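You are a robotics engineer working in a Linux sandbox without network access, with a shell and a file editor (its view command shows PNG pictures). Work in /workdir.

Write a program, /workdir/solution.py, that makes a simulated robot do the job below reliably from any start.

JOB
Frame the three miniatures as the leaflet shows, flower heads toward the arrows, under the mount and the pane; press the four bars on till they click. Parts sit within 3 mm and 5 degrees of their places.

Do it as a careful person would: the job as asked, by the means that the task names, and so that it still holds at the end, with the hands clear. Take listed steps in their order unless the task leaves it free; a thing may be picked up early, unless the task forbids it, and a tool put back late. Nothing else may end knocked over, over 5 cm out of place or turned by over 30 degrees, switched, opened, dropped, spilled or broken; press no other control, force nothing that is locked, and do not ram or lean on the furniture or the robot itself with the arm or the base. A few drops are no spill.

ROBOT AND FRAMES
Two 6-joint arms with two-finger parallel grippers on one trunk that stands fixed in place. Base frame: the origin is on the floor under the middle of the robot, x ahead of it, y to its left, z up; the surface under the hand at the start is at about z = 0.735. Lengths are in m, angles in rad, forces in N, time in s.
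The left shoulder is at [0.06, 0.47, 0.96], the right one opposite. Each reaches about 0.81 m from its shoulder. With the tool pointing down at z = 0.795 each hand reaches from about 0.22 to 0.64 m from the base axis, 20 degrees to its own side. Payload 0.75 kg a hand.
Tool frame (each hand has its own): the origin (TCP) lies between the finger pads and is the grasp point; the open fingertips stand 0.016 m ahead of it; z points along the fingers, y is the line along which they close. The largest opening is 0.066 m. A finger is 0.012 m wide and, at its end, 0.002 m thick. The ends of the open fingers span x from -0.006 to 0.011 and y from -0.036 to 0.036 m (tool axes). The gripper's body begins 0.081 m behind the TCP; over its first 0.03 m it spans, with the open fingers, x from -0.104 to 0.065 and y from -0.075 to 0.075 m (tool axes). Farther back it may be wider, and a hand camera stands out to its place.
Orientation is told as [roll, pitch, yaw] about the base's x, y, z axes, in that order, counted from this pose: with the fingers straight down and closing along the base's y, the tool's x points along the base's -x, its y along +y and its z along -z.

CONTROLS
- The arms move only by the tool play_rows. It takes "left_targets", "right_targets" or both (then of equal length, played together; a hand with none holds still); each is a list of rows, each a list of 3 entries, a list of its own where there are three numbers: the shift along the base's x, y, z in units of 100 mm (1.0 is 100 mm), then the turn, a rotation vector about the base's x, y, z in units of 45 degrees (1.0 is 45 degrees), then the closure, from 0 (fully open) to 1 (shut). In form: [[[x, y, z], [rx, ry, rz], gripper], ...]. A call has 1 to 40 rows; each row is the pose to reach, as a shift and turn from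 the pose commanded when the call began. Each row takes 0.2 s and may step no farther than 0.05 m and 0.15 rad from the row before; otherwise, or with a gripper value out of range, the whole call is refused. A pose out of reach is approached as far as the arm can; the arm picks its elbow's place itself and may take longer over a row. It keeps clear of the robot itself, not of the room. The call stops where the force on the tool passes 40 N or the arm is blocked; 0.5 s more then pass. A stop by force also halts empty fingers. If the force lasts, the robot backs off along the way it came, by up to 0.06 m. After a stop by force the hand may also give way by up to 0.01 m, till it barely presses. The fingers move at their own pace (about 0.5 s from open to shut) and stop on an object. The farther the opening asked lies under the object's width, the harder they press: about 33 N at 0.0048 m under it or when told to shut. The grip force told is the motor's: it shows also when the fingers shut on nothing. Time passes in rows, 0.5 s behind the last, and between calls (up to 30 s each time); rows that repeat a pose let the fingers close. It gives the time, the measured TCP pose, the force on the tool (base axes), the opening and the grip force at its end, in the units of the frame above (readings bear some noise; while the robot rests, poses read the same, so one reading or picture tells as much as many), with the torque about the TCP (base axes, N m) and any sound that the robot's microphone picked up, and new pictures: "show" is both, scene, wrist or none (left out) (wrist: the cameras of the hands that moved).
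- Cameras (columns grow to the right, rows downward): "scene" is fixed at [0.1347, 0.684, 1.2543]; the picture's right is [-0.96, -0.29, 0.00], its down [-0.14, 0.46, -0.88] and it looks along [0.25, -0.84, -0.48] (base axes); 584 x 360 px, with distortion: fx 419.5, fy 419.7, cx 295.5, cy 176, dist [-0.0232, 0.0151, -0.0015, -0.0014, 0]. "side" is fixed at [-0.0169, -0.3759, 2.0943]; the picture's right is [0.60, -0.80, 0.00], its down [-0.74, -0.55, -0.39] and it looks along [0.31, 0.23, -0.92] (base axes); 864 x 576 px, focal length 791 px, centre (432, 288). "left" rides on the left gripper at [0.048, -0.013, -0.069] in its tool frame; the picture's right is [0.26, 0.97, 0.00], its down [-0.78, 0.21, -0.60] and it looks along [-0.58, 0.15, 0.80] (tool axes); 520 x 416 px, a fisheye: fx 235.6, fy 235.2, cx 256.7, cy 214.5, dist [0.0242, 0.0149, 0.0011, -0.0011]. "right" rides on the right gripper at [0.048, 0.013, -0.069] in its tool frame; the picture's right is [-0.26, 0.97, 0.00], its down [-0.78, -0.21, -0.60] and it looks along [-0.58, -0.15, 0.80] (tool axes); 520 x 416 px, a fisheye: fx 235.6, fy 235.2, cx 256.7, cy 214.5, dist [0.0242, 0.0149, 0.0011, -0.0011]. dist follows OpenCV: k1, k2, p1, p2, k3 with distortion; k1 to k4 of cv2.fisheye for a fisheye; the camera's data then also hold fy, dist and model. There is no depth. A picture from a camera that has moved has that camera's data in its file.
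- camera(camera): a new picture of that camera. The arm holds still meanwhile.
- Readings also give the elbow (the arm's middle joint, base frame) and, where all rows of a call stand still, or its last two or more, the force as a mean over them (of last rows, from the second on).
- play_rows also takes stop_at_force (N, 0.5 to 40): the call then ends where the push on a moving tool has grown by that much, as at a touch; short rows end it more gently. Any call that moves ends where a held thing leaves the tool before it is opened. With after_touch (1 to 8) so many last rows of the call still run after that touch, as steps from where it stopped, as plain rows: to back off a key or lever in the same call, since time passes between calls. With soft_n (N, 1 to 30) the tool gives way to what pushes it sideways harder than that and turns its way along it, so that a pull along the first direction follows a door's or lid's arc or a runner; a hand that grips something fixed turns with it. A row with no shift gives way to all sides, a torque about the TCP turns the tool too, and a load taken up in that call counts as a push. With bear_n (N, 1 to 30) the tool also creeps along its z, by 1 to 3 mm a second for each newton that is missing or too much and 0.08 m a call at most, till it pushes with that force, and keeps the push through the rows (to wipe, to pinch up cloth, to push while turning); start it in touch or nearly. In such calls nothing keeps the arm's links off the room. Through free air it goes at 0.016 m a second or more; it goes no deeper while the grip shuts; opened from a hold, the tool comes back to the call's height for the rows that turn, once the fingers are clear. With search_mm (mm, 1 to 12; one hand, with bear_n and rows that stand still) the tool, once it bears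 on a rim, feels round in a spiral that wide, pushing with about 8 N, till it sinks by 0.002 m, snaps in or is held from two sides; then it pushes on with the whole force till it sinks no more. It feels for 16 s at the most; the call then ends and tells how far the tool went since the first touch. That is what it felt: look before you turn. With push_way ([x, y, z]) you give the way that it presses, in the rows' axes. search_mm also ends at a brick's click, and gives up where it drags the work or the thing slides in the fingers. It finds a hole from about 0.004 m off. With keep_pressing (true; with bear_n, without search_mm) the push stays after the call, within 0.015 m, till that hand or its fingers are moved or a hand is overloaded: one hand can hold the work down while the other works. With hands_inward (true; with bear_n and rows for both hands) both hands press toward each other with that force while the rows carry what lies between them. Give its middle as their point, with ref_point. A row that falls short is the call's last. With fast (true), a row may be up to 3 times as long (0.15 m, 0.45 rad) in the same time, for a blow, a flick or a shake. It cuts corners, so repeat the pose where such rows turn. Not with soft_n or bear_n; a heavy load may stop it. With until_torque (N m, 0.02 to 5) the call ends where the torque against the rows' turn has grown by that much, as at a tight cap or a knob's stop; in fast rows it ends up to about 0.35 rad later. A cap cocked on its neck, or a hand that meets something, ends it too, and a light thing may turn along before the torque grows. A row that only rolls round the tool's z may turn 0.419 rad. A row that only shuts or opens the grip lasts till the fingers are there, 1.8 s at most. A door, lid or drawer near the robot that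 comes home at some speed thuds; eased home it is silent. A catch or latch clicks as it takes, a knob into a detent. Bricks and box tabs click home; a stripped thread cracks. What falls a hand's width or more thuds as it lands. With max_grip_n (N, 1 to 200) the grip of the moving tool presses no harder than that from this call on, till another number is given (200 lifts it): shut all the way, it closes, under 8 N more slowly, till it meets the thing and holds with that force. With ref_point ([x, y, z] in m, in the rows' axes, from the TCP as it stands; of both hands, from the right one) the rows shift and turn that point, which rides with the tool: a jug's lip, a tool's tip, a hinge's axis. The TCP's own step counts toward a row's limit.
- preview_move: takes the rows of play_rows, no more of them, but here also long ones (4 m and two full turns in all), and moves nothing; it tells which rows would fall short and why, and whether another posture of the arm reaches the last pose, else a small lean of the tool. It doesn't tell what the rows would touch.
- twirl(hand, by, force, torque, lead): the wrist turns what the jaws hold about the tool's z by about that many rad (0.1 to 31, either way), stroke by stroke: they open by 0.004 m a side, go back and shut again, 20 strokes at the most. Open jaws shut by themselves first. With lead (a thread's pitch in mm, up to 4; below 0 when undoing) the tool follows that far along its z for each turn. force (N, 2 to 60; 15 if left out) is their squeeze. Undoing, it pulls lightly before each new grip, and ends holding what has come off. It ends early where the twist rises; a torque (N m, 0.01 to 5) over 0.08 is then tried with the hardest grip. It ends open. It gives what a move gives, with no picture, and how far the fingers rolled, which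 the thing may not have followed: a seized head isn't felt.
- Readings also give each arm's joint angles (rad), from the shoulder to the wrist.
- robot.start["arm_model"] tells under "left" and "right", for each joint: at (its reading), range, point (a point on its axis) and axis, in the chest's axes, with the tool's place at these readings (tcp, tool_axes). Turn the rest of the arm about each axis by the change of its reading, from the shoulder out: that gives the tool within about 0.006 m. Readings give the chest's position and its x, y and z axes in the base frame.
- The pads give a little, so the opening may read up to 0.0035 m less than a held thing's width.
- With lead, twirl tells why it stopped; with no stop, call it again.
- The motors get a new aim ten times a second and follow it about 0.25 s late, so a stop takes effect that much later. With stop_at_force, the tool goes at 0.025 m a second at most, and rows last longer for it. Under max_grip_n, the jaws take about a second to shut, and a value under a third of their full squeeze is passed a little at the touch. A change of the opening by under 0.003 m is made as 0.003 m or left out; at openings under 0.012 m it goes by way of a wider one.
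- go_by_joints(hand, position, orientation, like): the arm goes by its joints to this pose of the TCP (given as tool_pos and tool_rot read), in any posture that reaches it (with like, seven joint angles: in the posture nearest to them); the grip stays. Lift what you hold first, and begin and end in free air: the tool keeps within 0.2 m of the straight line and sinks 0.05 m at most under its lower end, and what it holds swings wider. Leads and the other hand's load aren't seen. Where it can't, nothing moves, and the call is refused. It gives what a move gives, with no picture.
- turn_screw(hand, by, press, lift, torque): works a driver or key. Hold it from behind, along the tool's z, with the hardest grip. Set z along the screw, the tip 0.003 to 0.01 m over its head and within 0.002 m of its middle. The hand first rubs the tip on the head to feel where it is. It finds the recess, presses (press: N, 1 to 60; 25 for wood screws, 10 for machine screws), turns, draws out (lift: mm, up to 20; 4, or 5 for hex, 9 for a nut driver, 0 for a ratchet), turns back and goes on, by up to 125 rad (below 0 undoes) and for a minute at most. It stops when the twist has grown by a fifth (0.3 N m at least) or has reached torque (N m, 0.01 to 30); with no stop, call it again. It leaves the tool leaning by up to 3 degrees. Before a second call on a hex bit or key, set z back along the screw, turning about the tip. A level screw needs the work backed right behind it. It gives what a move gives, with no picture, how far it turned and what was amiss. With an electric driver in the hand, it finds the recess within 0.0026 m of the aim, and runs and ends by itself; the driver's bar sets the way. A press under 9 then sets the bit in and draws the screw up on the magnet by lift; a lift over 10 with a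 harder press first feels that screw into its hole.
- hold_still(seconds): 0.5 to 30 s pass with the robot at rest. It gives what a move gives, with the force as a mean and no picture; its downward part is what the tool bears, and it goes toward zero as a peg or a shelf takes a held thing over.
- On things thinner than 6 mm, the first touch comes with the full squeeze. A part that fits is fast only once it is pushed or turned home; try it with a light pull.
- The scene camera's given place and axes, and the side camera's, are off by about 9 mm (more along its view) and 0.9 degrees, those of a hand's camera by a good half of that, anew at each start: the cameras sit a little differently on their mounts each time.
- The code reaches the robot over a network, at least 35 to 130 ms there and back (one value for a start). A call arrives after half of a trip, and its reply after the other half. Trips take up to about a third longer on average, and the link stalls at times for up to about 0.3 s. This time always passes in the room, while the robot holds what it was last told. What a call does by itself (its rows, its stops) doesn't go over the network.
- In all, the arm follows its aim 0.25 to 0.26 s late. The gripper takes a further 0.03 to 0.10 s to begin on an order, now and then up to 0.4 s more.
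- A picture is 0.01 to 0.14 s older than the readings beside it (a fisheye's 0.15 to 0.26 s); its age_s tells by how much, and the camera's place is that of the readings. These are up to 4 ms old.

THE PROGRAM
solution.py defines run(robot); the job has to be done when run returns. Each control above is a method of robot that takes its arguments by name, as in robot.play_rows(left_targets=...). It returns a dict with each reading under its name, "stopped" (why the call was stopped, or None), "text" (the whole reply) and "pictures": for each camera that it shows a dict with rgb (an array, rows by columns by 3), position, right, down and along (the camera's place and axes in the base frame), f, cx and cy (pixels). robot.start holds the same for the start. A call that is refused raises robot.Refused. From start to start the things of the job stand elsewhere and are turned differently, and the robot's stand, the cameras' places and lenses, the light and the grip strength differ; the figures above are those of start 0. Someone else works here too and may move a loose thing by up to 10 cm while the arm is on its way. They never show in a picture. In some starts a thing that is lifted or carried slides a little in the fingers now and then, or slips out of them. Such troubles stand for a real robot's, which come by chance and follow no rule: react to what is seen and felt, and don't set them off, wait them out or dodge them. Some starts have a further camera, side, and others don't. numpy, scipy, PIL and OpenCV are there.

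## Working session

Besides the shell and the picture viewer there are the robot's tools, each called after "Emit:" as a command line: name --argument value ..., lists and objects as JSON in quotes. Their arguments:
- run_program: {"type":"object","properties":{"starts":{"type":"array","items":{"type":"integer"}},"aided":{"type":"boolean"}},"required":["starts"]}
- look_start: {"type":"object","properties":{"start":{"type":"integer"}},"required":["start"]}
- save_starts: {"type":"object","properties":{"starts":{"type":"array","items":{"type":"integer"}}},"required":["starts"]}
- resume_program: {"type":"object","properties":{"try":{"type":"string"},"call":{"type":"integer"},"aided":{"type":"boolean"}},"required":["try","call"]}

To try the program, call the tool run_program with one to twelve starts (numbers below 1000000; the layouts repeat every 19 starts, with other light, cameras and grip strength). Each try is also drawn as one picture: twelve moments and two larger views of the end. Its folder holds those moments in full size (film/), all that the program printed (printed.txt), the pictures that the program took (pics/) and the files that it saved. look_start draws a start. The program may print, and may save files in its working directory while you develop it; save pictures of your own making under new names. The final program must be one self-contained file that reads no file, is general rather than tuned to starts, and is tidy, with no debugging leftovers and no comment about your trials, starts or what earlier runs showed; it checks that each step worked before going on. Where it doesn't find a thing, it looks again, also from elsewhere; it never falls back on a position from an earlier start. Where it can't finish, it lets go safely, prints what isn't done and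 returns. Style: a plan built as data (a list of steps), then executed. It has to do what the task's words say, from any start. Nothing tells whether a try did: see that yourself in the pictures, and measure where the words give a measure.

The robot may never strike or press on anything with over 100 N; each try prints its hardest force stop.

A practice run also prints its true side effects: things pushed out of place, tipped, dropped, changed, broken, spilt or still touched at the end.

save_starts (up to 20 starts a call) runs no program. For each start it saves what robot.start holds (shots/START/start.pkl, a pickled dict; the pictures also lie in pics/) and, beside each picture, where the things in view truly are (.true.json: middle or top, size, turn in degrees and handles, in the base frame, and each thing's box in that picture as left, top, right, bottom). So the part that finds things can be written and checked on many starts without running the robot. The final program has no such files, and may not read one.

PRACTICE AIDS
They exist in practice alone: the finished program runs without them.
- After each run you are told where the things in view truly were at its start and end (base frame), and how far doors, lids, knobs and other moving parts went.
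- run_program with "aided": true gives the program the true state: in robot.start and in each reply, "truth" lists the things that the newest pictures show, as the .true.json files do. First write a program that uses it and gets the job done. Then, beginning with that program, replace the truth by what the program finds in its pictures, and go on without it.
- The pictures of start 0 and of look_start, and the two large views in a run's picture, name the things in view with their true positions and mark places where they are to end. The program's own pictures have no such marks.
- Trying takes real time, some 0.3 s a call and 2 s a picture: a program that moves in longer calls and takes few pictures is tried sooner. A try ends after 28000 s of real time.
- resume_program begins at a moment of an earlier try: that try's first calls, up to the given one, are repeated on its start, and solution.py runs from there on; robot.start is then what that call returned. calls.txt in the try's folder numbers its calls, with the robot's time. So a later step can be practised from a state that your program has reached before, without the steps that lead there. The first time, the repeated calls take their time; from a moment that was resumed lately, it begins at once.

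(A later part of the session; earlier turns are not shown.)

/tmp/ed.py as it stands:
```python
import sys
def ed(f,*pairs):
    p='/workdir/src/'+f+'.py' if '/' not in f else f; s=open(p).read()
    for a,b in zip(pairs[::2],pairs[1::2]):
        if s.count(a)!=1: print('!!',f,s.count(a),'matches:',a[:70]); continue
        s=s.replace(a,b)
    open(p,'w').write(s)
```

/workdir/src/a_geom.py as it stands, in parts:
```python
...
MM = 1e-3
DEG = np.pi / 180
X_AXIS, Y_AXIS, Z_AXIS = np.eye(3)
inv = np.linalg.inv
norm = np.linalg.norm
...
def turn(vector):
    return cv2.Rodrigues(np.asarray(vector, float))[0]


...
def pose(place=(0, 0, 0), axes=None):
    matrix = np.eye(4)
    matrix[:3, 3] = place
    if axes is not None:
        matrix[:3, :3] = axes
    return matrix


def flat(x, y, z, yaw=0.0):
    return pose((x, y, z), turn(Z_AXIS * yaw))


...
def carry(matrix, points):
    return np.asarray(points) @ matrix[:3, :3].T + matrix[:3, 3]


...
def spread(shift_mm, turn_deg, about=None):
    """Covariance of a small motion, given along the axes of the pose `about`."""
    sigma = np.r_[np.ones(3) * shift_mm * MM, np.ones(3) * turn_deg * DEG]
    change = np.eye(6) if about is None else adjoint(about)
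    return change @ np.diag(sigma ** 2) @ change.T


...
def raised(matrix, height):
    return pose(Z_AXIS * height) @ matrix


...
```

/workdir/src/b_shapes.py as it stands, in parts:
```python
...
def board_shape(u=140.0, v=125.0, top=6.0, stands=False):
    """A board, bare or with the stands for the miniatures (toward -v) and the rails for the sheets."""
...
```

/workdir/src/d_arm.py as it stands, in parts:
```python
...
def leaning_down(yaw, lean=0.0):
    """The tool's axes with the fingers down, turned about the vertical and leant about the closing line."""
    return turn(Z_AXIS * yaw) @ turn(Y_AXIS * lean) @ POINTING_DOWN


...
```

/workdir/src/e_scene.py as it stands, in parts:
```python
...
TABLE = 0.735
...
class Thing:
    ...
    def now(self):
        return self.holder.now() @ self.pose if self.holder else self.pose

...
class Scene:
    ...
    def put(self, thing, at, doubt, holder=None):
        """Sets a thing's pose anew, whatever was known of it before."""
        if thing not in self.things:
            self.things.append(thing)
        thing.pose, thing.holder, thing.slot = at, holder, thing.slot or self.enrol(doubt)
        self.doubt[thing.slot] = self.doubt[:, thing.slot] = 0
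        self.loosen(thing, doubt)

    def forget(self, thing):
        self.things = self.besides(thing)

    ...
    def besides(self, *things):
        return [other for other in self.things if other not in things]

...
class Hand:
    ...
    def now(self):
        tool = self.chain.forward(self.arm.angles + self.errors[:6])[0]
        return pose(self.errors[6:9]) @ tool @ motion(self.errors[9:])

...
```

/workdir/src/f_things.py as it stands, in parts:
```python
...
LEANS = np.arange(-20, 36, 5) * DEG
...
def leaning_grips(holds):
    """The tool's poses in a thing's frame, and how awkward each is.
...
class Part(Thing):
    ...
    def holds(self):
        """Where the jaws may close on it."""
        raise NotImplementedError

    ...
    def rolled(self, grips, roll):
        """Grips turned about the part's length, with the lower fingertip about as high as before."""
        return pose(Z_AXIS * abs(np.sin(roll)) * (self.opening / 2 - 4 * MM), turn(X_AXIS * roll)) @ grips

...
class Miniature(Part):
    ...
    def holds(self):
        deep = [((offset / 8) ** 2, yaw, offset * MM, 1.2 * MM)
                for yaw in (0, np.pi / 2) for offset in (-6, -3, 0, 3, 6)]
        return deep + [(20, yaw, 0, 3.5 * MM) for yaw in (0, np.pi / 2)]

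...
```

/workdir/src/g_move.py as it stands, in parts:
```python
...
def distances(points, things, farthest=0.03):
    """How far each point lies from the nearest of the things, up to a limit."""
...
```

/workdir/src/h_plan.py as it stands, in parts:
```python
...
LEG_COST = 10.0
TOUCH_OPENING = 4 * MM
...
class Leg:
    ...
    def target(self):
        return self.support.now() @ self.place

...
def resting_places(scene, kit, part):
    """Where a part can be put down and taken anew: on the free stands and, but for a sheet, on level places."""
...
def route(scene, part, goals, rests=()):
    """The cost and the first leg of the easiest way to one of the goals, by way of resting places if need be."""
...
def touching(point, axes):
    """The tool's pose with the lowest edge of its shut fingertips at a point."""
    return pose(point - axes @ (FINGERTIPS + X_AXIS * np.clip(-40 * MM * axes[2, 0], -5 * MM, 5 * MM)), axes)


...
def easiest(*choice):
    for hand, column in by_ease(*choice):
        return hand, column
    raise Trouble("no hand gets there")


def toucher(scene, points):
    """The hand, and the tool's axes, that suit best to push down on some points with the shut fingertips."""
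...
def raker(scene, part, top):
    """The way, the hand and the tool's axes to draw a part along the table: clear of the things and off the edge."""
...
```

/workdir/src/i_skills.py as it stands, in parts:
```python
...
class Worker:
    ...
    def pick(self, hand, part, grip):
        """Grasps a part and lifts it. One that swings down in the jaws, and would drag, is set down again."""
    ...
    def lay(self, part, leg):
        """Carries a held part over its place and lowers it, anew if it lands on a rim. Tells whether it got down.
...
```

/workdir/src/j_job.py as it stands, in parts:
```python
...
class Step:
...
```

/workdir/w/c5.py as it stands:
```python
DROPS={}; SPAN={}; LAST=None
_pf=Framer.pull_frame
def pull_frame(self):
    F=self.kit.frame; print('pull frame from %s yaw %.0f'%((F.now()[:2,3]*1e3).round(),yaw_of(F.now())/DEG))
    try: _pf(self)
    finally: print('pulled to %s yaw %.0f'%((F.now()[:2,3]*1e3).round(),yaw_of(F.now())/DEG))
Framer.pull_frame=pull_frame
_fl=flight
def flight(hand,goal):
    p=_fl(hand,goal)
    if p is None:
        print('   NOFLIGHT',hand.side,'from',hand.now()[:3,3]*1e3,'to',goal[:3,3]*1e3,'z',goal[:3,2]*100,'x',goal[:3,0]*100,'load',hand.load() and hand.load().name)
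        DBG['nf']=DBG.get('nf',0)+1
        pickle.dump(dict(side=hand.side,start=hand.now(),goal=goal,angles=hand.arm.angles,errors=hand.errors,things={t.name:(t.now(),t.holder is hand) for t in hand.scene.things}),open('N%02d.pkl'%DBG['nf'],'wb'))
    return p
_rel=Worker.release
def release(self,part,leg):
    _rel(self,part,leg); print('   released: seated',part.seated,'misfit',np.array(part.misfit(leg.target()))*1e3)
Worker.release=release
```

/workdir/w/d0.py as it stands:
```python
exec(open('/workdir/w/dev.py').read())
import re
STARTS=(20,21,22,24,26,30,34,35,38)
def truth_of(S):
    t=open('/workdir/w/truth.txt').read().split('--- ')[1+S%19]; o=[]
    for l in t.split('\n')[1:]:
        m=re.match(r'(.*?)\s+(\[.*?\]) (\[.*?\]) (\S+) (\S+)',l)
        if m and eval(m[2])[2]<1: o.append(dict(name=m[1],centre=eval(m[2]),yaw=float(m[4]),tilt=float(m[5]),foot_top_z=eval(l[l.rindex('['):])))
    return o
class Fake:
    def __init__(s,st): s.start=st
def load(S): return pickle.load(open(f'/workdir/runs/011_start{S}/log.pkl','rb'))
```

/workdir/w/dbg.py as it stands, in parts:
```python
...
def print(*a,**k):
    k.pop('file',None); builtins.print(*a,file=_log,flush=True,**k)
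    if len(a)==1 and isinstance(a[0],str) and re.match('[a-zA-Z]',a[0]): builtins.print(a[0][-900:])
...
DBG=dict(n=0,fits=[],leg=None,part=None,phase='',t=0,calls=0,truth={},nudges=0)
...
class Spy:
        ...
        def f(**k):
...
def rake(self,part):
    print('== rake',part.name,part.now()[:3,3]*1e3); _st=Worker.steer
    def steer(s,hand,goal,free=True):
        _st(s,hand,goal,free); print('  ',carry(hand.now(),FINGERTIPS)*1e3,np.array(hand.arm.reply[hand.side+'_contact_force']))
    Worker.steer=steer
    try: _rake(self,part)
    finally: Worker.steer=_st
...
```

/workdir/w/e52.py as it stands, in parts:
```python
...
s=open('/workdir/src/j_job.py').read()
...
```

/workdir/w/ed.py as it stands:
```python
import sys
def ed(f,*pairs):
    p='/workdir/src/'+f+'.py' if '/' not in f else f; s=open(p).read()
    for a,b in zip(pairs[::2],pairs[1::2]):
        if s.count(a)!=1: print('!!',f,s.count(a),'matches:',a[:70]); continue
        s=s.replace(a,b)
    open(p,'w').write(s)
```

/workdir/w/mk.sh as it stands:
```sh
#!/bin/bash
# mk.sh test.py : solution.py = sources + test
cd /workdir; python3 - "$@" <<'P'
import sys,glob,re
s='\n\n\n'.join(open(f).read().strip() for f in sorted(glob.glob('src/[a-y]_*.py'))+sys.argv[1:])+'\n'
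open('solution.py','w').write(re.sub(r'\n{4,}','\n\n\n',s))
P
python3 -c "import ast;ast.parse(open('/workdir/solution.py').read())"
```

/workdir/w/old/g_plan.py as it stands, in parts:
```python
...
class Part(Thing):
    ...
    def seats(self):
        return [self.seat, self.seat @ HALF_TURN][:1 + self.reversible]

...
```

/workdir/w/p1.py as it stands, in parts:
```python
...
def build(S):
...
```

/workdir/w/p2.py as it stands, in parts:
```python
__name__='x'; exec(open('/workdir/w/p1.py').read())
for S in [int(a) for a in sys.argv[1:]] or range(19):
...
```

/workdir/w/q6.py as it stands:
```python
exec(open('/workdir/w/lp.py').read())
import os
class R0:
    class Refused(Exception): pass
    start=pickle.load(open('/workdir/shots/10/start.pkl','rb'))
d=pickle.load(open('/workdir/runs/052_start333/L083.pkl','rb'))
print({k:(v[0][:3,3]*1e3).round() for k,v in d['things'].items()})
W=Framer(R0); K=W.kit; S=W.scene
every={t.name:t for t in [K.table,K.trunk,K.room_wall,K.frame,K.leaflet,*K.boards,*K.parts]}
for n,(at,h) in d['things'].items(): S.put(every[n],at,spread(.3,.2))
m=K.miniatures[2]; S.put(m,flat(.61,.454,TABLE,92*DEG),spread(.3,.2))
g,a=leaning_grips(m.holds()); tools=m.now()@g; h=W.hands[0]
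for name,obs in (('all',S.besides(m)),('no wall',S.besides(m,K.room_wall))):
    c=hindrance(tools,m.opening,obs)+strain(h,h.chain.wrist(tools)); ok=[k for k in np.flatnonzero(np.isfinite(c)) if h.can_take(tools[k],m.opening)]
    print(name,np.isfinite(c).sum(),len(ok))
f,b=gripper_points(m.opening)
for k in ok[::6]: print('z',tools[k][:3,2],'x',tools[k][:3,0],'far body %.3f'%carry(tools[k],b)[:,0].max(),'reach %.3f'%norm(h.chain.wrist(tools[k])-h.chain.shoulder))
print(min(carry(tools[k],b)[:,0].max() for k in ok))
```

View /workdir/w/a.png

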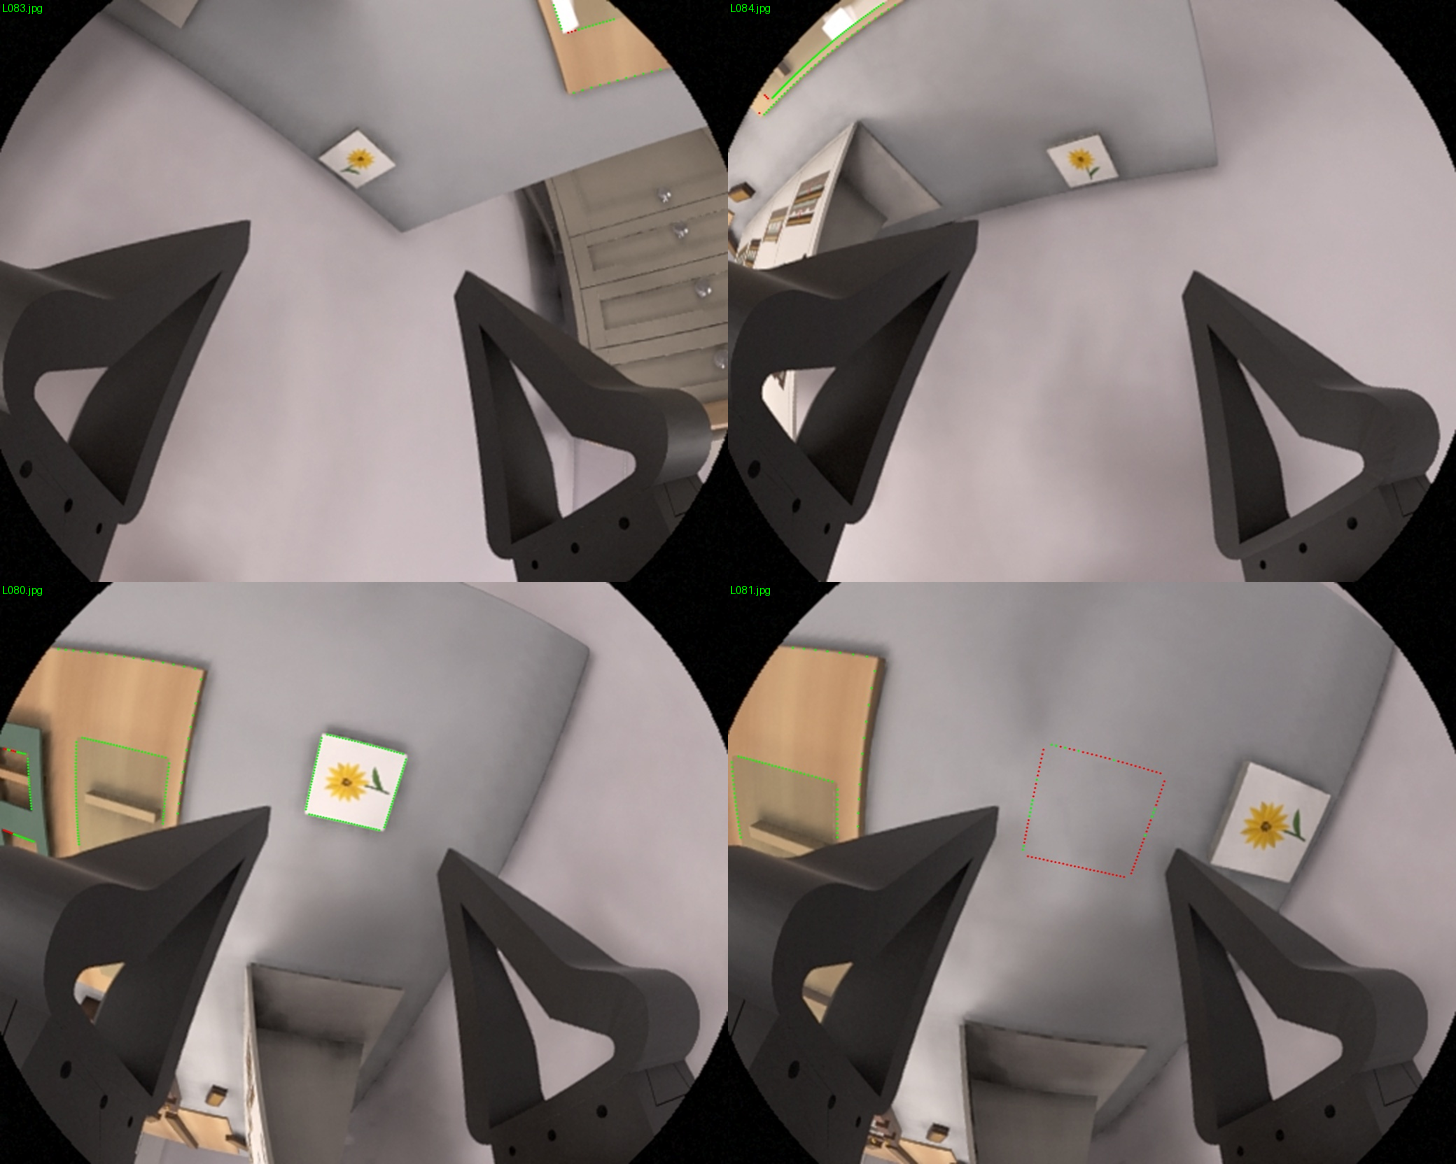

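```bash
cd /workdir; cat > w/q7.py <<'EOF'
import sys
args=sys.argv[1:]; sys.argv=['x']; __name__='m'
exec(open('/workdir/w/p1.py').read())
tiny=spread(.01,.01)
def plan(sc,K,p):
    taken=[q.pose[:3,3] for q in K.bars if q.seated]
    goals=[(K.frame,x) for x in p.seats if all(norm(x[:3,3]-t)>.01 for t in taken)]
    c,leg=route(sc,p,goals)
    if c>2*LEG_COST: c,leg=route(sc,p,goals,resting_places(sc,K,p))
    return c,leg
def shoved(sc,K,p,rng,n):
    old=(p.pose,p.holder); at=p.now(); out=[]; wall=K.room_wall.now()[0,3]; k=0
    for _ in range(n*6):
        a=rng.uniform(0,2*np.pi); new=pose(rng.uniform(.05,.1)*np.array([np.cos(a),np.sin(a),0]))@at
        pts=carry(new,p.shape.points)
        if new[0,3]>wall-.03 or pts[:,0].max()>wall-.008 or pts[:,0].min()<.185: continue
        if distances(pts*(1,1,0)+(TABLE+.012)*Z_AXIS,sc.besides(p)).min()<.004: continue
        under=distances(pts*(1,1,0)+(TABLE+.003)*Z_AXIS,sc.besides(p,K.table))<.001
        new[2,3]=TABLE+.006*under.any()
        sc.put(p,new,tiny); k+=1
        try: easiest(sc.hands,[new@np.vstack([p.rolled(leaning_grips(p.holds())[0],r) for r in p.rolls[::3]])],p.opening,sc.besides(p),0); r='.'
        except Trouble:
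            try: raker(sc,p,carry(new,p.shape.size*Z_AXIS)); r='r'
            except Trouble: r='X'
        out.append(r if r=='.' else '%s(%d,%d|wall %d)'%(r,new[0,3]*1e3,new[1,3]*1e3,(wall-new[0,3])*1e3))
        if k>=n: break
    sc.put(p,old[0],tiny,old[1]); return ''.join(out)
for S in map(int,args):
    sc,H,K=build(S); rng=np.random.default_rng(S)
    if S==16: K.frame.pose=pose((-.08,0,0))@K.frame.pose
    for p in K.miniatures+[K.mount,K.pane]+K.bars:
        for k in range(4):
            if (k or p in K.bars) and not isinstance(p,Sheet): print(S,p.name,'rest' if k else 'start',(p.now()[:2,3]*1e3).round(),shoved(sc,K,p,rng,12),flush=True)
            c,leg=plan(sc,K,p)
            if leg is None: print('NONE'); break
            sc.put(p,leg.place,tiny,leg.support)
            if leg.support is K.frame: p.seated=True; break
EOF
export OMP_NUM_THREADS=1 OPENBLAS_NUM_THREADS=1; (timeout 560 python w/q7.py 0 1 2 3 4 5 6 7 8 9 > w/q7a.txt 2>&1 &  timeout 560 python w/q7.py 10 11 12 13 14 15 16 17 18 > w/q7b.txt 2>&1; wait); cat w/q7a.txt w/q7b.txt | grep "rest\|X\|r(\|NONE\|Error\|Trace"; cat w/q7a.txt w/q7b.txt | wc -l
```

```text
0 purple miniature rest [320. -20.] ............
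0 yellow miniature rest [320. -20.] ............
0 first long bar start [ 557. -261.] .r(587,-168|wall 174)..........
0 first short bar start [ 684. -451.] ..r(628,-368|wall 133)......X(710,-379|wall 51)..
1 first long bar start [ 496. -154.] ..r(542,-101|wall 169)..r(548,-70|wall 163)......
2 purple miniature rest [305.  81.] ............
2 first short bar start [289. -76.] ........r(203,-46|wall 502)...
3 purple miniature rest [380. -40.] ............
3 yellow miniature rest [380. -40.] ............
4 yellow miniature rest [340.  40.] ............
4 second short bar rest [340. -40.] ............
5 yellow miniature rest [280.   0.] ............
5 first long bar start [ 244. -378.] ......r(214,-445|wall 490)..r(198,-429|wall 506)..
6 pink miniature rest [400.  20.] ............
6 purple miniature rest [400.  20.] ............
6 yellow miniature rest [400.   0.] ............
6 second short bar rest [380. -40.] ............
8 first long bar start [ 248. -218.] r(201,-130|wall 510)........r(203,-171|wall 508).r(200,-256|wall 511)
8 second short bar rest [280.   0.] ............
10 pink miniature rest [500. 400.] ............
10 purple miniature rest [500. 400.] ............
10 yellow miniature rest [500. 400.] ............
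10 first long bar start [ 519. -287.] .......r(580,-245|wall 68)....
10 first short bar start [459.  14.] ......r(426,-28|wall 222)....r(430,80|wall 218)
10 second short bar rest [260.   0.] ............
11 purple miniature rest [380. -20.] ............
11 yellow miniature rest [380. -20.] ............
12 yellow miniature rest [280.  20.] ............
13 yellow miniature rest [300.  20.] ............
13 second short bar rest [300. -20.] ............
16 yellow miniature rest [400.  20.] ............
16 second short bar rest [400. -20.] r(444,34|wall 411)...........
17 purple miniature rest [300. -20.] ............
101
```

```bash
cd /workdir/w; cat > e54.py <<'EOF'
from ed import ed
ed('h_plan', '''    """The places on a board, or on the table between the things, that have room for a part."""
''', '''    """The places on a board, or on the table between the things and well off the wall, that have room for a part."""
''', '''    places = np.array([flat(x, y, TABLE, yaw) for x, y, yaw in itertools.product(
''', '''    level[distances(grid, [kit.room_wall], 0.2) < 0.11] = np.nan
    places = np.array([flat(x, y, TABLE, yaw) for x, y, yaw in itertools.product(
''', '''def toucher(scene, points):
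    """The hand, and the tool's axes, that suit best to push down on some points with the shut fingertips."""
    turns = np.array(list(itertools.product(np.arange(12) * 30 * DEG, LEANS[LEANS >= 0])))
    axes = np.array([leaning_down(*angles) for angles in turns])
    tools = np.array([[raised(touching(point, each), 5 * MM) for each in axes] for point in points])
    hand, column = easiest(scene.hands, tools, TOUCH_OPENING, scene.things, (turns[:, 1] / (12 * DEG)) ** 2)
    return hand, axes[column]
''', '''def toucher(scene, points, rolls=(0,)):
    """The hand, and the tool's axes, that suit best to push down on some points with the shut fingertips."""
    turns = np.array(list(itertools.product(np.arange(12) * 30 * DEG, LEANS[LEANS >= 0], rolls)))
    axes = np.array([leaning_down(yaw, lean) @ turn(X_AXIS * roll) for yaw, lean, roll in turns])
    tools = np.array([[raised(touching(point, each), 5 * MM) for each in axes] for point in points])
    awkward = ((turns[:, 1:] / (12 * DEG, 6 * DEG)) ** 2).sum(1)
    hand, column = easiest(scene.hands, tools, TOUCH_OPENING, scene.things, awkward)
    return hand, axes[column]
''', '''            return way, *toucher(scene, [top, top + 0.04 * way])
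''', '''            return way, *toucher(scene, [top, top + 0.04 * way], (-32 * DEG, 0, 32 * DEG))
''')
EOF
python e54.py; cd ..; cat > w/q8.py <<'EOF'
exec(open('/workdir/w/q6.py').read().split("g,a=leaning_grips")[0])
S.spanned=np.vstack([carry(t.now(),t.shape.hull) for t in S.besides(K.table,K.trunk,K.room_wall,m)])
for x,y in ((.61,.454),(.62,.40),(.60,-.3),(.62,-.2),(.59,.5)):
    S.put(m,flat(x,y,TABLE,92*DEG),spread(.3,.2)); top=carry(m.now(),m.shape.size*Z_AXIS); t=time.time()
    try:
        way,h,ax=raker(S,m,top); print(x,y,'way',way,h.side,'z',ax[:,2],'x',ax[:,0],'flight',flight(h,raised(touching(top,ax),.06)) is not None,'%.1fs'%(time.time()-t))
    except Trouble as e: print(x,y,e)
S.forget(m); m=K.miniatures[2]; m.seats=(flat(.06,0,.0138),)
for b in K.boards:
    if b.now()[1,3]>0: b.shape=board_shape(stands=True)
S.put(m,flat(.233,.363,TABLE+.011,-96*DEG),spread(.3,.2))
for dx in (-.012,-.006,0,.006):
    w=K.room_wall.pose; K.room_wall.pose=pose(dx*X_AXIS)@w
    c,leg=route(S,m,[(K.frame,m.seats[0])],resting_places(S,K,m)); print(dx,c,leg and leg.target()[:3,3]); K.room_wall.pose=w
EOF
export OMP_NUM_THREADS=1 OPENBLAS_NUM_THREADS=1; python w/q8.py; (timeout 400 python w/p1.py 0 1 2 3 4 5 6 7 8 9 > w/q7a.txt 2>&1 & timeout 400 python w/p1.py 10 11 12 13 14 15 16 17 18 > w/q7b.txt 2>&1; wait); cat w/q7a.txt w/q7b.txt | cut -c1-330
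```

```text
{'table': array([ -0.,   0., 735.]), 'trunk': array([0., 0., 0.]), 'frame': array([357.,  68., 735.]), 'leaflet': array([494.,  87., 738.]), 'wall': array([647.,  91.,   2.]), 'one board': array([ 345., -237.,  735.]), 'first long bar': array([ 370., -236.,  741.]), 'first short bar': array([ 319., -172.,  741.]), 'second short bar': array([455.,  18., 735.]), 'second long bar': array([ 516., -284.,  739.]), 'other board': array([317., 355., 735.]), 'pane': array([407., 346., 749.]), 'mount': array([318., 355., 750.])}
0.61 0.454 way [-1.  0.  0.] left z [ 0.53 -0.22 -0.82] x [-0.   -0.97  0.26] flight True 0.2s
0.62 0.4 no hand gets to the yellow miniature
0.6 -0.3 way [-0.71  0.71  0.  ] right z [ 0.5  -0.   -0.87] x [ 0.87 -0.    0.5 ] flight True 0.2s
0.62 -0.2 no hand gets to the yellow miniature
0.59 0.5 way [-0.38 -0.92  0.  ] left z [ 0.5  -0.29 -0.82] x [ 0.71 -0.41  0.57] flight True 0.2s
-0.012 20.71382980602631 [0.26 0.06 0.73]
-0.006 20.71382980602631 [0.26 0.06 0.73]
0 20.712905493134727 [0.5  0.4  0.73]
0.006 20.712905493134727 [0.5  0.4  0.73]
0: pimi[r4/25] pumi[l10/10(320,-19,-90) r0/0] yemi[l10/10(320,-19,90) r0/0] mo[l7/30] pa[l6/35 R10] filo[r3/0roll5 R0] selo[r0/5 R5] fish[r2/25 R0] sesh[r1/15 R10] 3s
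1: pimi[l0/5] pumi[l2/20] yemi[l6/30] mo[l2/20] pa[l1/20 R15] filo[r1/0 R0] selo[r1/10 R10] fish[r0/0 R0] sesh[r6/30 L0] 3s
2: pimi[r1/20] pumi[l11/0(305,80,-89) r1/20] yemi[r8/30] mo[l5/25] pa[l5/30 R5] filo[r0/0 R0] selo[r0/0 R0] fish[r0/0 R0] sesh[r1/15 R10] 3s
3: pimi[r5/25] pumi[l12/20(380,-39,-90) r1/15] yemi[l11/20(380,-39,-90) r0/5] mo[l14/5(399,97,-86) r4/25] pa[l16/15(399,97,-86) r4/20 R20] filo[r0/5 R0] selo[r2/15 R15] fish[r3/20 R0] sesh[r4/25 R20] 5s
4: pimi[l4/20] pumi[l10/30] yemi[l11/0(340,40,-90) r1/20] mo[l5/25] pa[l5/25 L25] filo[r1/10 R15] selo[r3/25 R25] fish[r0/10 R5] sesh[r11/0(340,-39,90) l1/20 L15] 4s
5: pimi[l2/20] pumi[l5/25] yemi[l10/0(280,0,90) r0/0] mo[l3/20] pa[l3/20 R10] filo[r4/5roll5 R0] selo[r0/5 R5] fish[r0/5 R0] sesh[r4/25 L10] 3s
6: pimi[l15/10(400,20,-135) r5/25] pumi[l12/10(400,20,-135) r2/20] yemi[l11/15(400,0,-135) r1/15] mo[l42/35] pa[l10/35 R20] filo[r0/10 R10] selo[r2/20 R20] fish[r0/0 R0] sesh[r15/20(380,-39,-90) l3/30 L20] 5s
7: pimi[l0/5] pumi[l1/15] yemi[l3/20] mo[l1/10] pa[l1/15 L10] filo[r3/25 L0] selo[r6/35 L15] fish[r2/25 R15] sesh[l0/0 L0] 2s
8: pimi[l0/0] pumi[l0/0] yemi[l1/15] mo[l0/0] pa[l0/0 L0] filo[r4/5roll-5 L0] selo[r3/20 L5] fish[r1/10 R5] sesh[r10/0(280,0,-90) l0/0 L0] 3s
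9: pimi[l1/0] pumi[l2/0] yemi[l2/5] mo[l0/0] pa[l0/0 L0] filo[r0/10 L0] selo[r1/10 L0] fish[l1/15 L0] sesh[r0/-5 R0] 3s
10: pimi[l11/15(500,400,0) l0/0] pumi[l10/10(500,400,0) l0/0] yemi[l11/15(500,400,0) l0/5] mo[l0/0] pa[l0/0 L0] filo[r1/0 L0] selo[r1/15 L0] fish[r9/20roll10 R0] sesh[r10/0(260,0,0) l0/0 L0] 28s
11: pimi[r7/25] pumi[l11/15(380,-19,-135) r0/5] yemi[l11/15(380,-19,-135) r0/5] mo[l16/10(424,114,-89) r6/25] pa[l20/20(424,114,-89) r6/30 R15] filo[r0/0 R0] selo[r0/10 R10] fish[r0/0 R0] sesh[r7/30 R20] 4s
12: pimi[l3/25] pumi[l8/30] yemi[l10/0(280,20,-90) r0/5] mo[l4/25] pa[l4/25 R15] filo[r0/0 R0] selo[r1/-5 R10] fish[r0/0 R0] sesh[r2/25 L15] 3s
13: pimi[l2/20] pumi[l5/25] yemi[l11/0(300,20,-90) r1/10] mo[l3/20] pa[l3/20 R25] filo[r1/15 R10] selo[r2/15 R20] fish[r0/0 R0] sesh[r11/0(300,-19,90) l1/10 L10] 3s
14: pimi[l0/5] pumi[l1/15] yemi[l4/25] mo[l1/15] pa[l1/15 L10] filo[r2/20 L5] selo[r6/35 L15] fish[l0/0 L0] sesh[r2/20 R15] 2s
15: pimi[l0/0] pumi[l1/10] yemi[l3/20] mo[l0/10] pa[l0/10 L10] filo[r0/10 L5] selo[r4/15 L10] fish[l3/0roll-5 L0] sesh[r0/5 R0] 3s
16: pimi[l4/25] pumi[l12/35] yemi[l13/10(400,20,-90) r2/20] mo[l6/25] pa[l8/30 L30] filo[r1/15 R15] selo[r5/25 R25] fish[r0/10 R10] sesh[r12/10(400,-19,90) l2/20 L15] 4s
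17: pimi[r2/20] pumi[l10/5(300,-19,90) r0/0] yemi[r8/30] mo[r9/30] pa[l8/35 R5] filo[r0/0 R0] selo[r0/5 R0] fish[r1/-5 R0] sesh[r2/20 R15] 3s
18: pimi[l1/15] pumi[l3/20] yemi[l8/30] mo[l2/10] pa[l2/15 L20] filo[r2/15 L15] selo[r7/20 L25] fish[l0/5 L0] sesh[r1/15 R10] 2s
```

```bash
cd /workdir; cat > w/c6.py <<'EOF'
LAST="lay the pink miniature in"
def plant(f):
    global raker
    K,S=f.kit,f.scene; m=K.miniatures[0]; wall=K.room_wall.now()[0,3]
    goals=[(K.table,inv(K.table.now())@flat(wall-.078,.43,TABLE,(a+DBG['rng'].uniform(-8,8))*DEG)) for a in (0,90,180,270)]
    DBG['planted']=True
    leg=route(S,m,goals)[1]; f.pick(leg.hand,m,leg.grip); leg=route(S,m,goals)[1]; f.lay(m,leg); f.release(m,leg)
    old=raker; raker=lambda scene,part,top:(X_AXIS,*toucher(scene,[top,top+.036*X_AXIS],(-32*DEG,0,32*DEG)))
    print('planted at %s wall %.0f'%((m.now()[:2,3]*1e3).round(),wall*1e3))
    try: f.rake(m)
    finally: raker=old
_mp2=make_plan
def make_plan(f):
    plan=_mp2(f); k=[s.name for s in plan].index('find the parts')+1
    return plan[:k]+[Step('plant',lambda:plant(f),lambda:DBG.get('planted'),1)]+plan[k:]
EOF
w/mk.sh w/dbg.py w/drop.py w/c5.py w/c6.py
```

```text
(no output)
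```

Emit:
run_program --starts '[333,295,332,294]' --aided true

```text
start 333: the program ran to its end; ended at 102 s after 34 calls; force stops 0; side effects: none; picture: runs/053_start333/film.png
truly, at the start (base frame, m): triple picture frame middle [0.361, 0.064, 0.751], turned -94.0 degrees; pink cosmos miniature middle [0.23, 0.281, 0.749], turned -96.0 degrees; purple agapanthus miniature middle [0.247, 0.44, 0.749], turned -96.0 degrees; yellow daisy miniature middle [0.239, 0.36, 0.749], turned -96.0 degrees; green window mount middle [0.323, 0.352, 0.75], turned -96.0 degrees; clear pane middle [0.413, 0.342, 0.75], turned -96.0 degrees; long frame bar middle [0.52, -0.287, 0.745], turned -63.0 degrees; long frame bar middle [0.374, -0.238, 0.747], turned -88.0 degrees; short frame bar middle [0.459, 0.014, 0.741], turned -16.0 degrees; short frame bar middle [0.322, -0.175, 0.747], turned -33.0 degrees; board for pictures middle [0.323, 0.352, 0.742], turned -96.0 degrees; leaflet middle [0.559, 0.083, 0.882], turned -90.0 degrees; board for frame bars middle [0.349, -0.239, 0.738], turned -88.0 degrees
truly, at the end (base frame, m): triple picture frame middle [0.361, 0.064, 0.751], turned -94.0 degrees; pink cosmos miniature middle [0.23, 0.281, 0.749], turned -96.0 degrees; purple agapanthus miniature middle [0.247, 0.44, 0.749], turned -96.0 degrees; yellow daisy miniature middle [0.239, 0.36, 0.749], turned -96.0 degrees; green window mount middle [0.323, 0.352, 0.75], turned -96.0 degrees; clear pane middle [0.413, 0.342, 0.75], turned -96.0 degrees; long frame bar middle [0.52, -0.287, 0.745], turned -63.0 degrees; long frame bar middle [0.374, -0.238, 0.747], turned -88.0 degrees; short frame bar middle [0.459, 0.014, 0.741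], turned -16.0 degrees; short frame bar middle [0.322, -0.175, 0.747], turned -33.0 degrees; board for pictures middle [0.323, 0.352, 0.742], turned -96.0 degrees; board for frame bars middle [0.349, -0.239, 0.738], turned -88.0 degrees; leaflet middle [0.559, 0.083, 0.882], turned -90.0 degrees
Traceback (most recent call last):
  File "solution.py", line 2570, in run
    try: _run(Spy(robot))
         ~~~~^^^^^^^^^^^^
  File "solution.py", line 2455, in run
    step.attempt()
    ~~~~~~~~~~~~^^
  File "solution.py", line 2684, in <lambda>
    return plan[:k]+[Step('plant',lambda:plant(f),lambda:DBG.get('planted'),1)]+plan[k:]
                                         ~~~~~^^^
  File "solution.py", line 2676, in plant
    leg=route(S,m,goals)[1]; f.pick(leg.hand,m,leg.grip); leg=route(S,m,goals)[1]; f.lay(m,leg); f.release(m,leg)
                                    ^^^^^^^^
AttributeError: 'NoneType' object has no attribute 'hand'

robot time 102 real 185 cpu 63 looks 13

start 295: the program ran to its end; ended at 376 s after 236 calls; force stops 0; side effects: none; picture: runs/053_start295/film.png
truly, at the start (base frame, m): triple picture frame middle [0.361, 0.064, 0.751], turned -94.0 degrees; pink cosmos miniature middle [0.23, 0.281, 0.749], turned -96.0 degrees; purple agapanthus miniature middle [0.247, 0.44, 0.749], turned -96.0 degrees; yellow daisy miniature middle [0.239, 0.36, 0.749], turned -96.0 degrees; green window mount middle [0.323, 0.352, 0.75], turned -96.0 degrees; clear pane middle [0.413, 0.342, 0.75], turned -96.0 degrees; long frame bar middle [0.52, -0.287, 0.745], turned -63.0 degrees; long frame bar middle [0.374, -0.238, 0.747], turned -88.0 degrees; short frame bar middle [0.459, 0.014, 0.741], turned -16.0 degrees;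 short frame bar middle [0.322, -0.175, 0.747], turned -33.0 degrees; leaflet middle [0.559, 0.083, 0.882], turned -90.0 degrees; board for pictures middle [0.323, 0.352, 0.742], turned -96.0 degrees; board for frame bars middle [0.349, -0.239, 0.738], turned -88.0 degrees
truly, at the end (base frame, m): triple picture frame middle [0.361, 0.064, 0.751], turned -94.0 degrees; pink cosmos miniature middle [0.366, 0.124, 0.752], turned -94.0 degrees; purple agapanthus miniature middle [0.247, 0.44, 0.749], turned -96.0 degrees; yellow daisy miniature middle [0.239, 0.36, 0.749], turned -96.0 degrees; green window mount middle [0.323, 0.352, 0.75], turned -96.0 degrees; clear pane middle [0.413, 0.342, 0.75], turned -96.0 degrees; long frame bar middle [0.52, -0.287, 0.745], turned -63.0 degrees; long frame bar middle [0.374, -0.238, 0.747], turned -88.0 degrees; short frame bar middle [0.459, 0.014, 0.741], turned -16.0 degrees; short frame bar middle [0.322, -0.175, 0.747], turned -33.0 degrees; board for pictures middle [0.323, 0.352, 0.742], turned -96.0 degrees; board for frame bars middle [0.349, -0.239, 0.738], turned -88.0 degrees
planted at [569. 429.] wall 647
plant: the pink miniature was drawn aside
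lay the pink miniature in: the pink miniature cannot be got at where it seemed to lie
lay the pink miniature in: the pink miniature cannot be got at where it seemed to lie
lay the pink miniature in: the pink miniature cannot be got at where it seemed to lie
free what cannot be taken up: the pink miniature was drawn aside
lay the pink miniature in: the pink miniature slid in the jaws
Done.
robot time 376 real 526 cpu 119 looks 60

start 332: the program ran to its end; ended at 212 s after 108 calls; force stops 0; side effects: none; picture: runs/053_start332/film.png
truly, at the start (base frame, m): triple picture frame middle [0.344, 0.055, 0.751], turned -98.0 degrees; pink cosmos miniature middle [0.253, 0.272, 0.749], turned -90.0 degrees; purple agapanthus miniature middle [0.253, 0.432, 0.749], turned -90.0 degrees; yellow daisy miniature middle [0.253, 0.352, 0.749], turned -90.0 degrees; green window mount middle [0.338, 0.352, 0.75], turned -90.0 degrees; clear pane middle [0.428, 0.352, 0.75], turned -90.0 degrees; long frame bar middle [0.422, -0.224, 0.747], turned -86.0 degrees; long frame bar middle [0.362, -0.228, 0.747], turned -86.0 degrees; short frame bar middle [0.461, 0.045, 0.741], turned 67.0 degrees; short frame bar middle [0.226, -0.227, 0.747], turned 125.0 degrees; board for pictures middle [0.338, 0.352, 0.742], turned -90.0 degrees; leaflet middle [0.57, 0.059, 0.882], turned -90.0 degrees; board for frame bars middle [0.337, -0.23, 0.738], turned -86.0 degrees; leaflet middle [0.574, -0.165, 1.417], turned -90.0 degrees
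truly, at the end (base frame, m): triple picture frame middle [0.344, 0.056, 0.751], turned -98.0 degrees; pink cosmos miniature middle [0.352, 0.115, 0.752], turned -97.0 degrees; purple agapanthus miniature middle [0.253, 0.432, 0.749], turned -90.0 degrees; yellow daisy miniature middle [0.253, 0.352, 0.749], turned -90.0 degrees; green window mount middle [0.338, 0.352, 0.75], turned -90.0 degrees; clear pane middle [0.428, 0.352, 0.75], turned -90.0 degrees; long frame bar middle [0.422, -0.224, 0.747], turned -86.0 degrees; long frame bar middle [0.362, -0.228, 0.747], turned -86.0 degrees; short frame bar middle [0.461, 0.045, 0.741], turned 67.0 degrees; short frame bar middle [0.226, -0.227, 0.747], turned 125.0 degrees; board for pictures middle [0.338, 0.352, 0.742], turned -90.0 degrees; board for frame bars middle [0.337, -0.23, 0.738], turned -86.0 degrees
plant: the left hand stopped: it could not reach its goal
Done.
robot time 212 real 329 cpu 91 looks 40

start 294: the program ran to its end; ended at 219 s after 136 calls; force stops 0; side effects: none; picture: runs/053_start294/film.png
truly, at the start (base frame, m): triple picture frame middle [0.344, 0.055, 0.751], turned -98.0 degrees; pink cosmos miniature middle [0.253, 0.272, 0.749], turned -90.0 degrees; purple agapanthus miniature middle [0.253, 0.432, 0.749], turned -90.0 degrees; yellow daisy miniature middle [0.253, 0.352, 0.749], turned -90.0 degrees; green window mount middle [0.338, 0.352, 0.75], turned -90.0 degrees; clear pane middle [0.428, 0.352, 0.75], turned -90.0 degrees; long frame bar middle [0.422, -0.224, 0.747], turned -86.0 degrees; long frame bar middle [0.362, -0.228, 0.747], turned -86.0 degrees; short frame bar middle [0.461, 0.045, 0.741], turned 67.0 degrees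; short frame bar middle [0.225, -0.227, 0.747], turned 125.0 degrees; board for pictures middle [0.338, 0.352, 0.742], turned -90.0 degrees; leaflet middle [0.57, 0.058, 0.882], turned -90.0 degrees; board for frame bars middle [0.337, -0.23, 0.738], turned -86.0 degrees
truly, at the end (base frame, m): triple picture frame middle [0.344, 0.055, 0.751], turned -98.0 degrees; pink cosmos miniature middle [0.351, 0.115, 0.752], turned -98.0 degrees; purple agapanthus miniature middle [0.253, 0.432, 0.749], turned -90.0 degrees; yellow daisy miniature middle [0.253, 0.352, 0.749], turned -90.0 degrees; green window mount middle [0.338, 0.352, 0.75], turned -90.0 degrees; clear pane middle [0.427, 0.352, 0.75], turned -90.0 degrees; long frame bar middle [0.422, -0.224, 0.747], turned -86.0 degrees; long frame bar middle [0.362, -0.228, 0.747], turned -86.0 degrees; short frame bar middle [0.461, 0.045, 0.741], turned 67.0 degrees; short frame bar middle [0.225, -0.227, 0.747], turned 125.0 degrees; board for pictures middle [0.338, 0.352, 0.742], turned -90.0 degrees; board for frame bars middle [0.337, -0.23, 0.738], turned -86.0 degrees
plant: the pink miniature slipped out of the left hand
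lay the pink miniature in: the pink miniature slipped out of the left hand
Done.
robot time 219 real 335 cpu 78 looks 44
```

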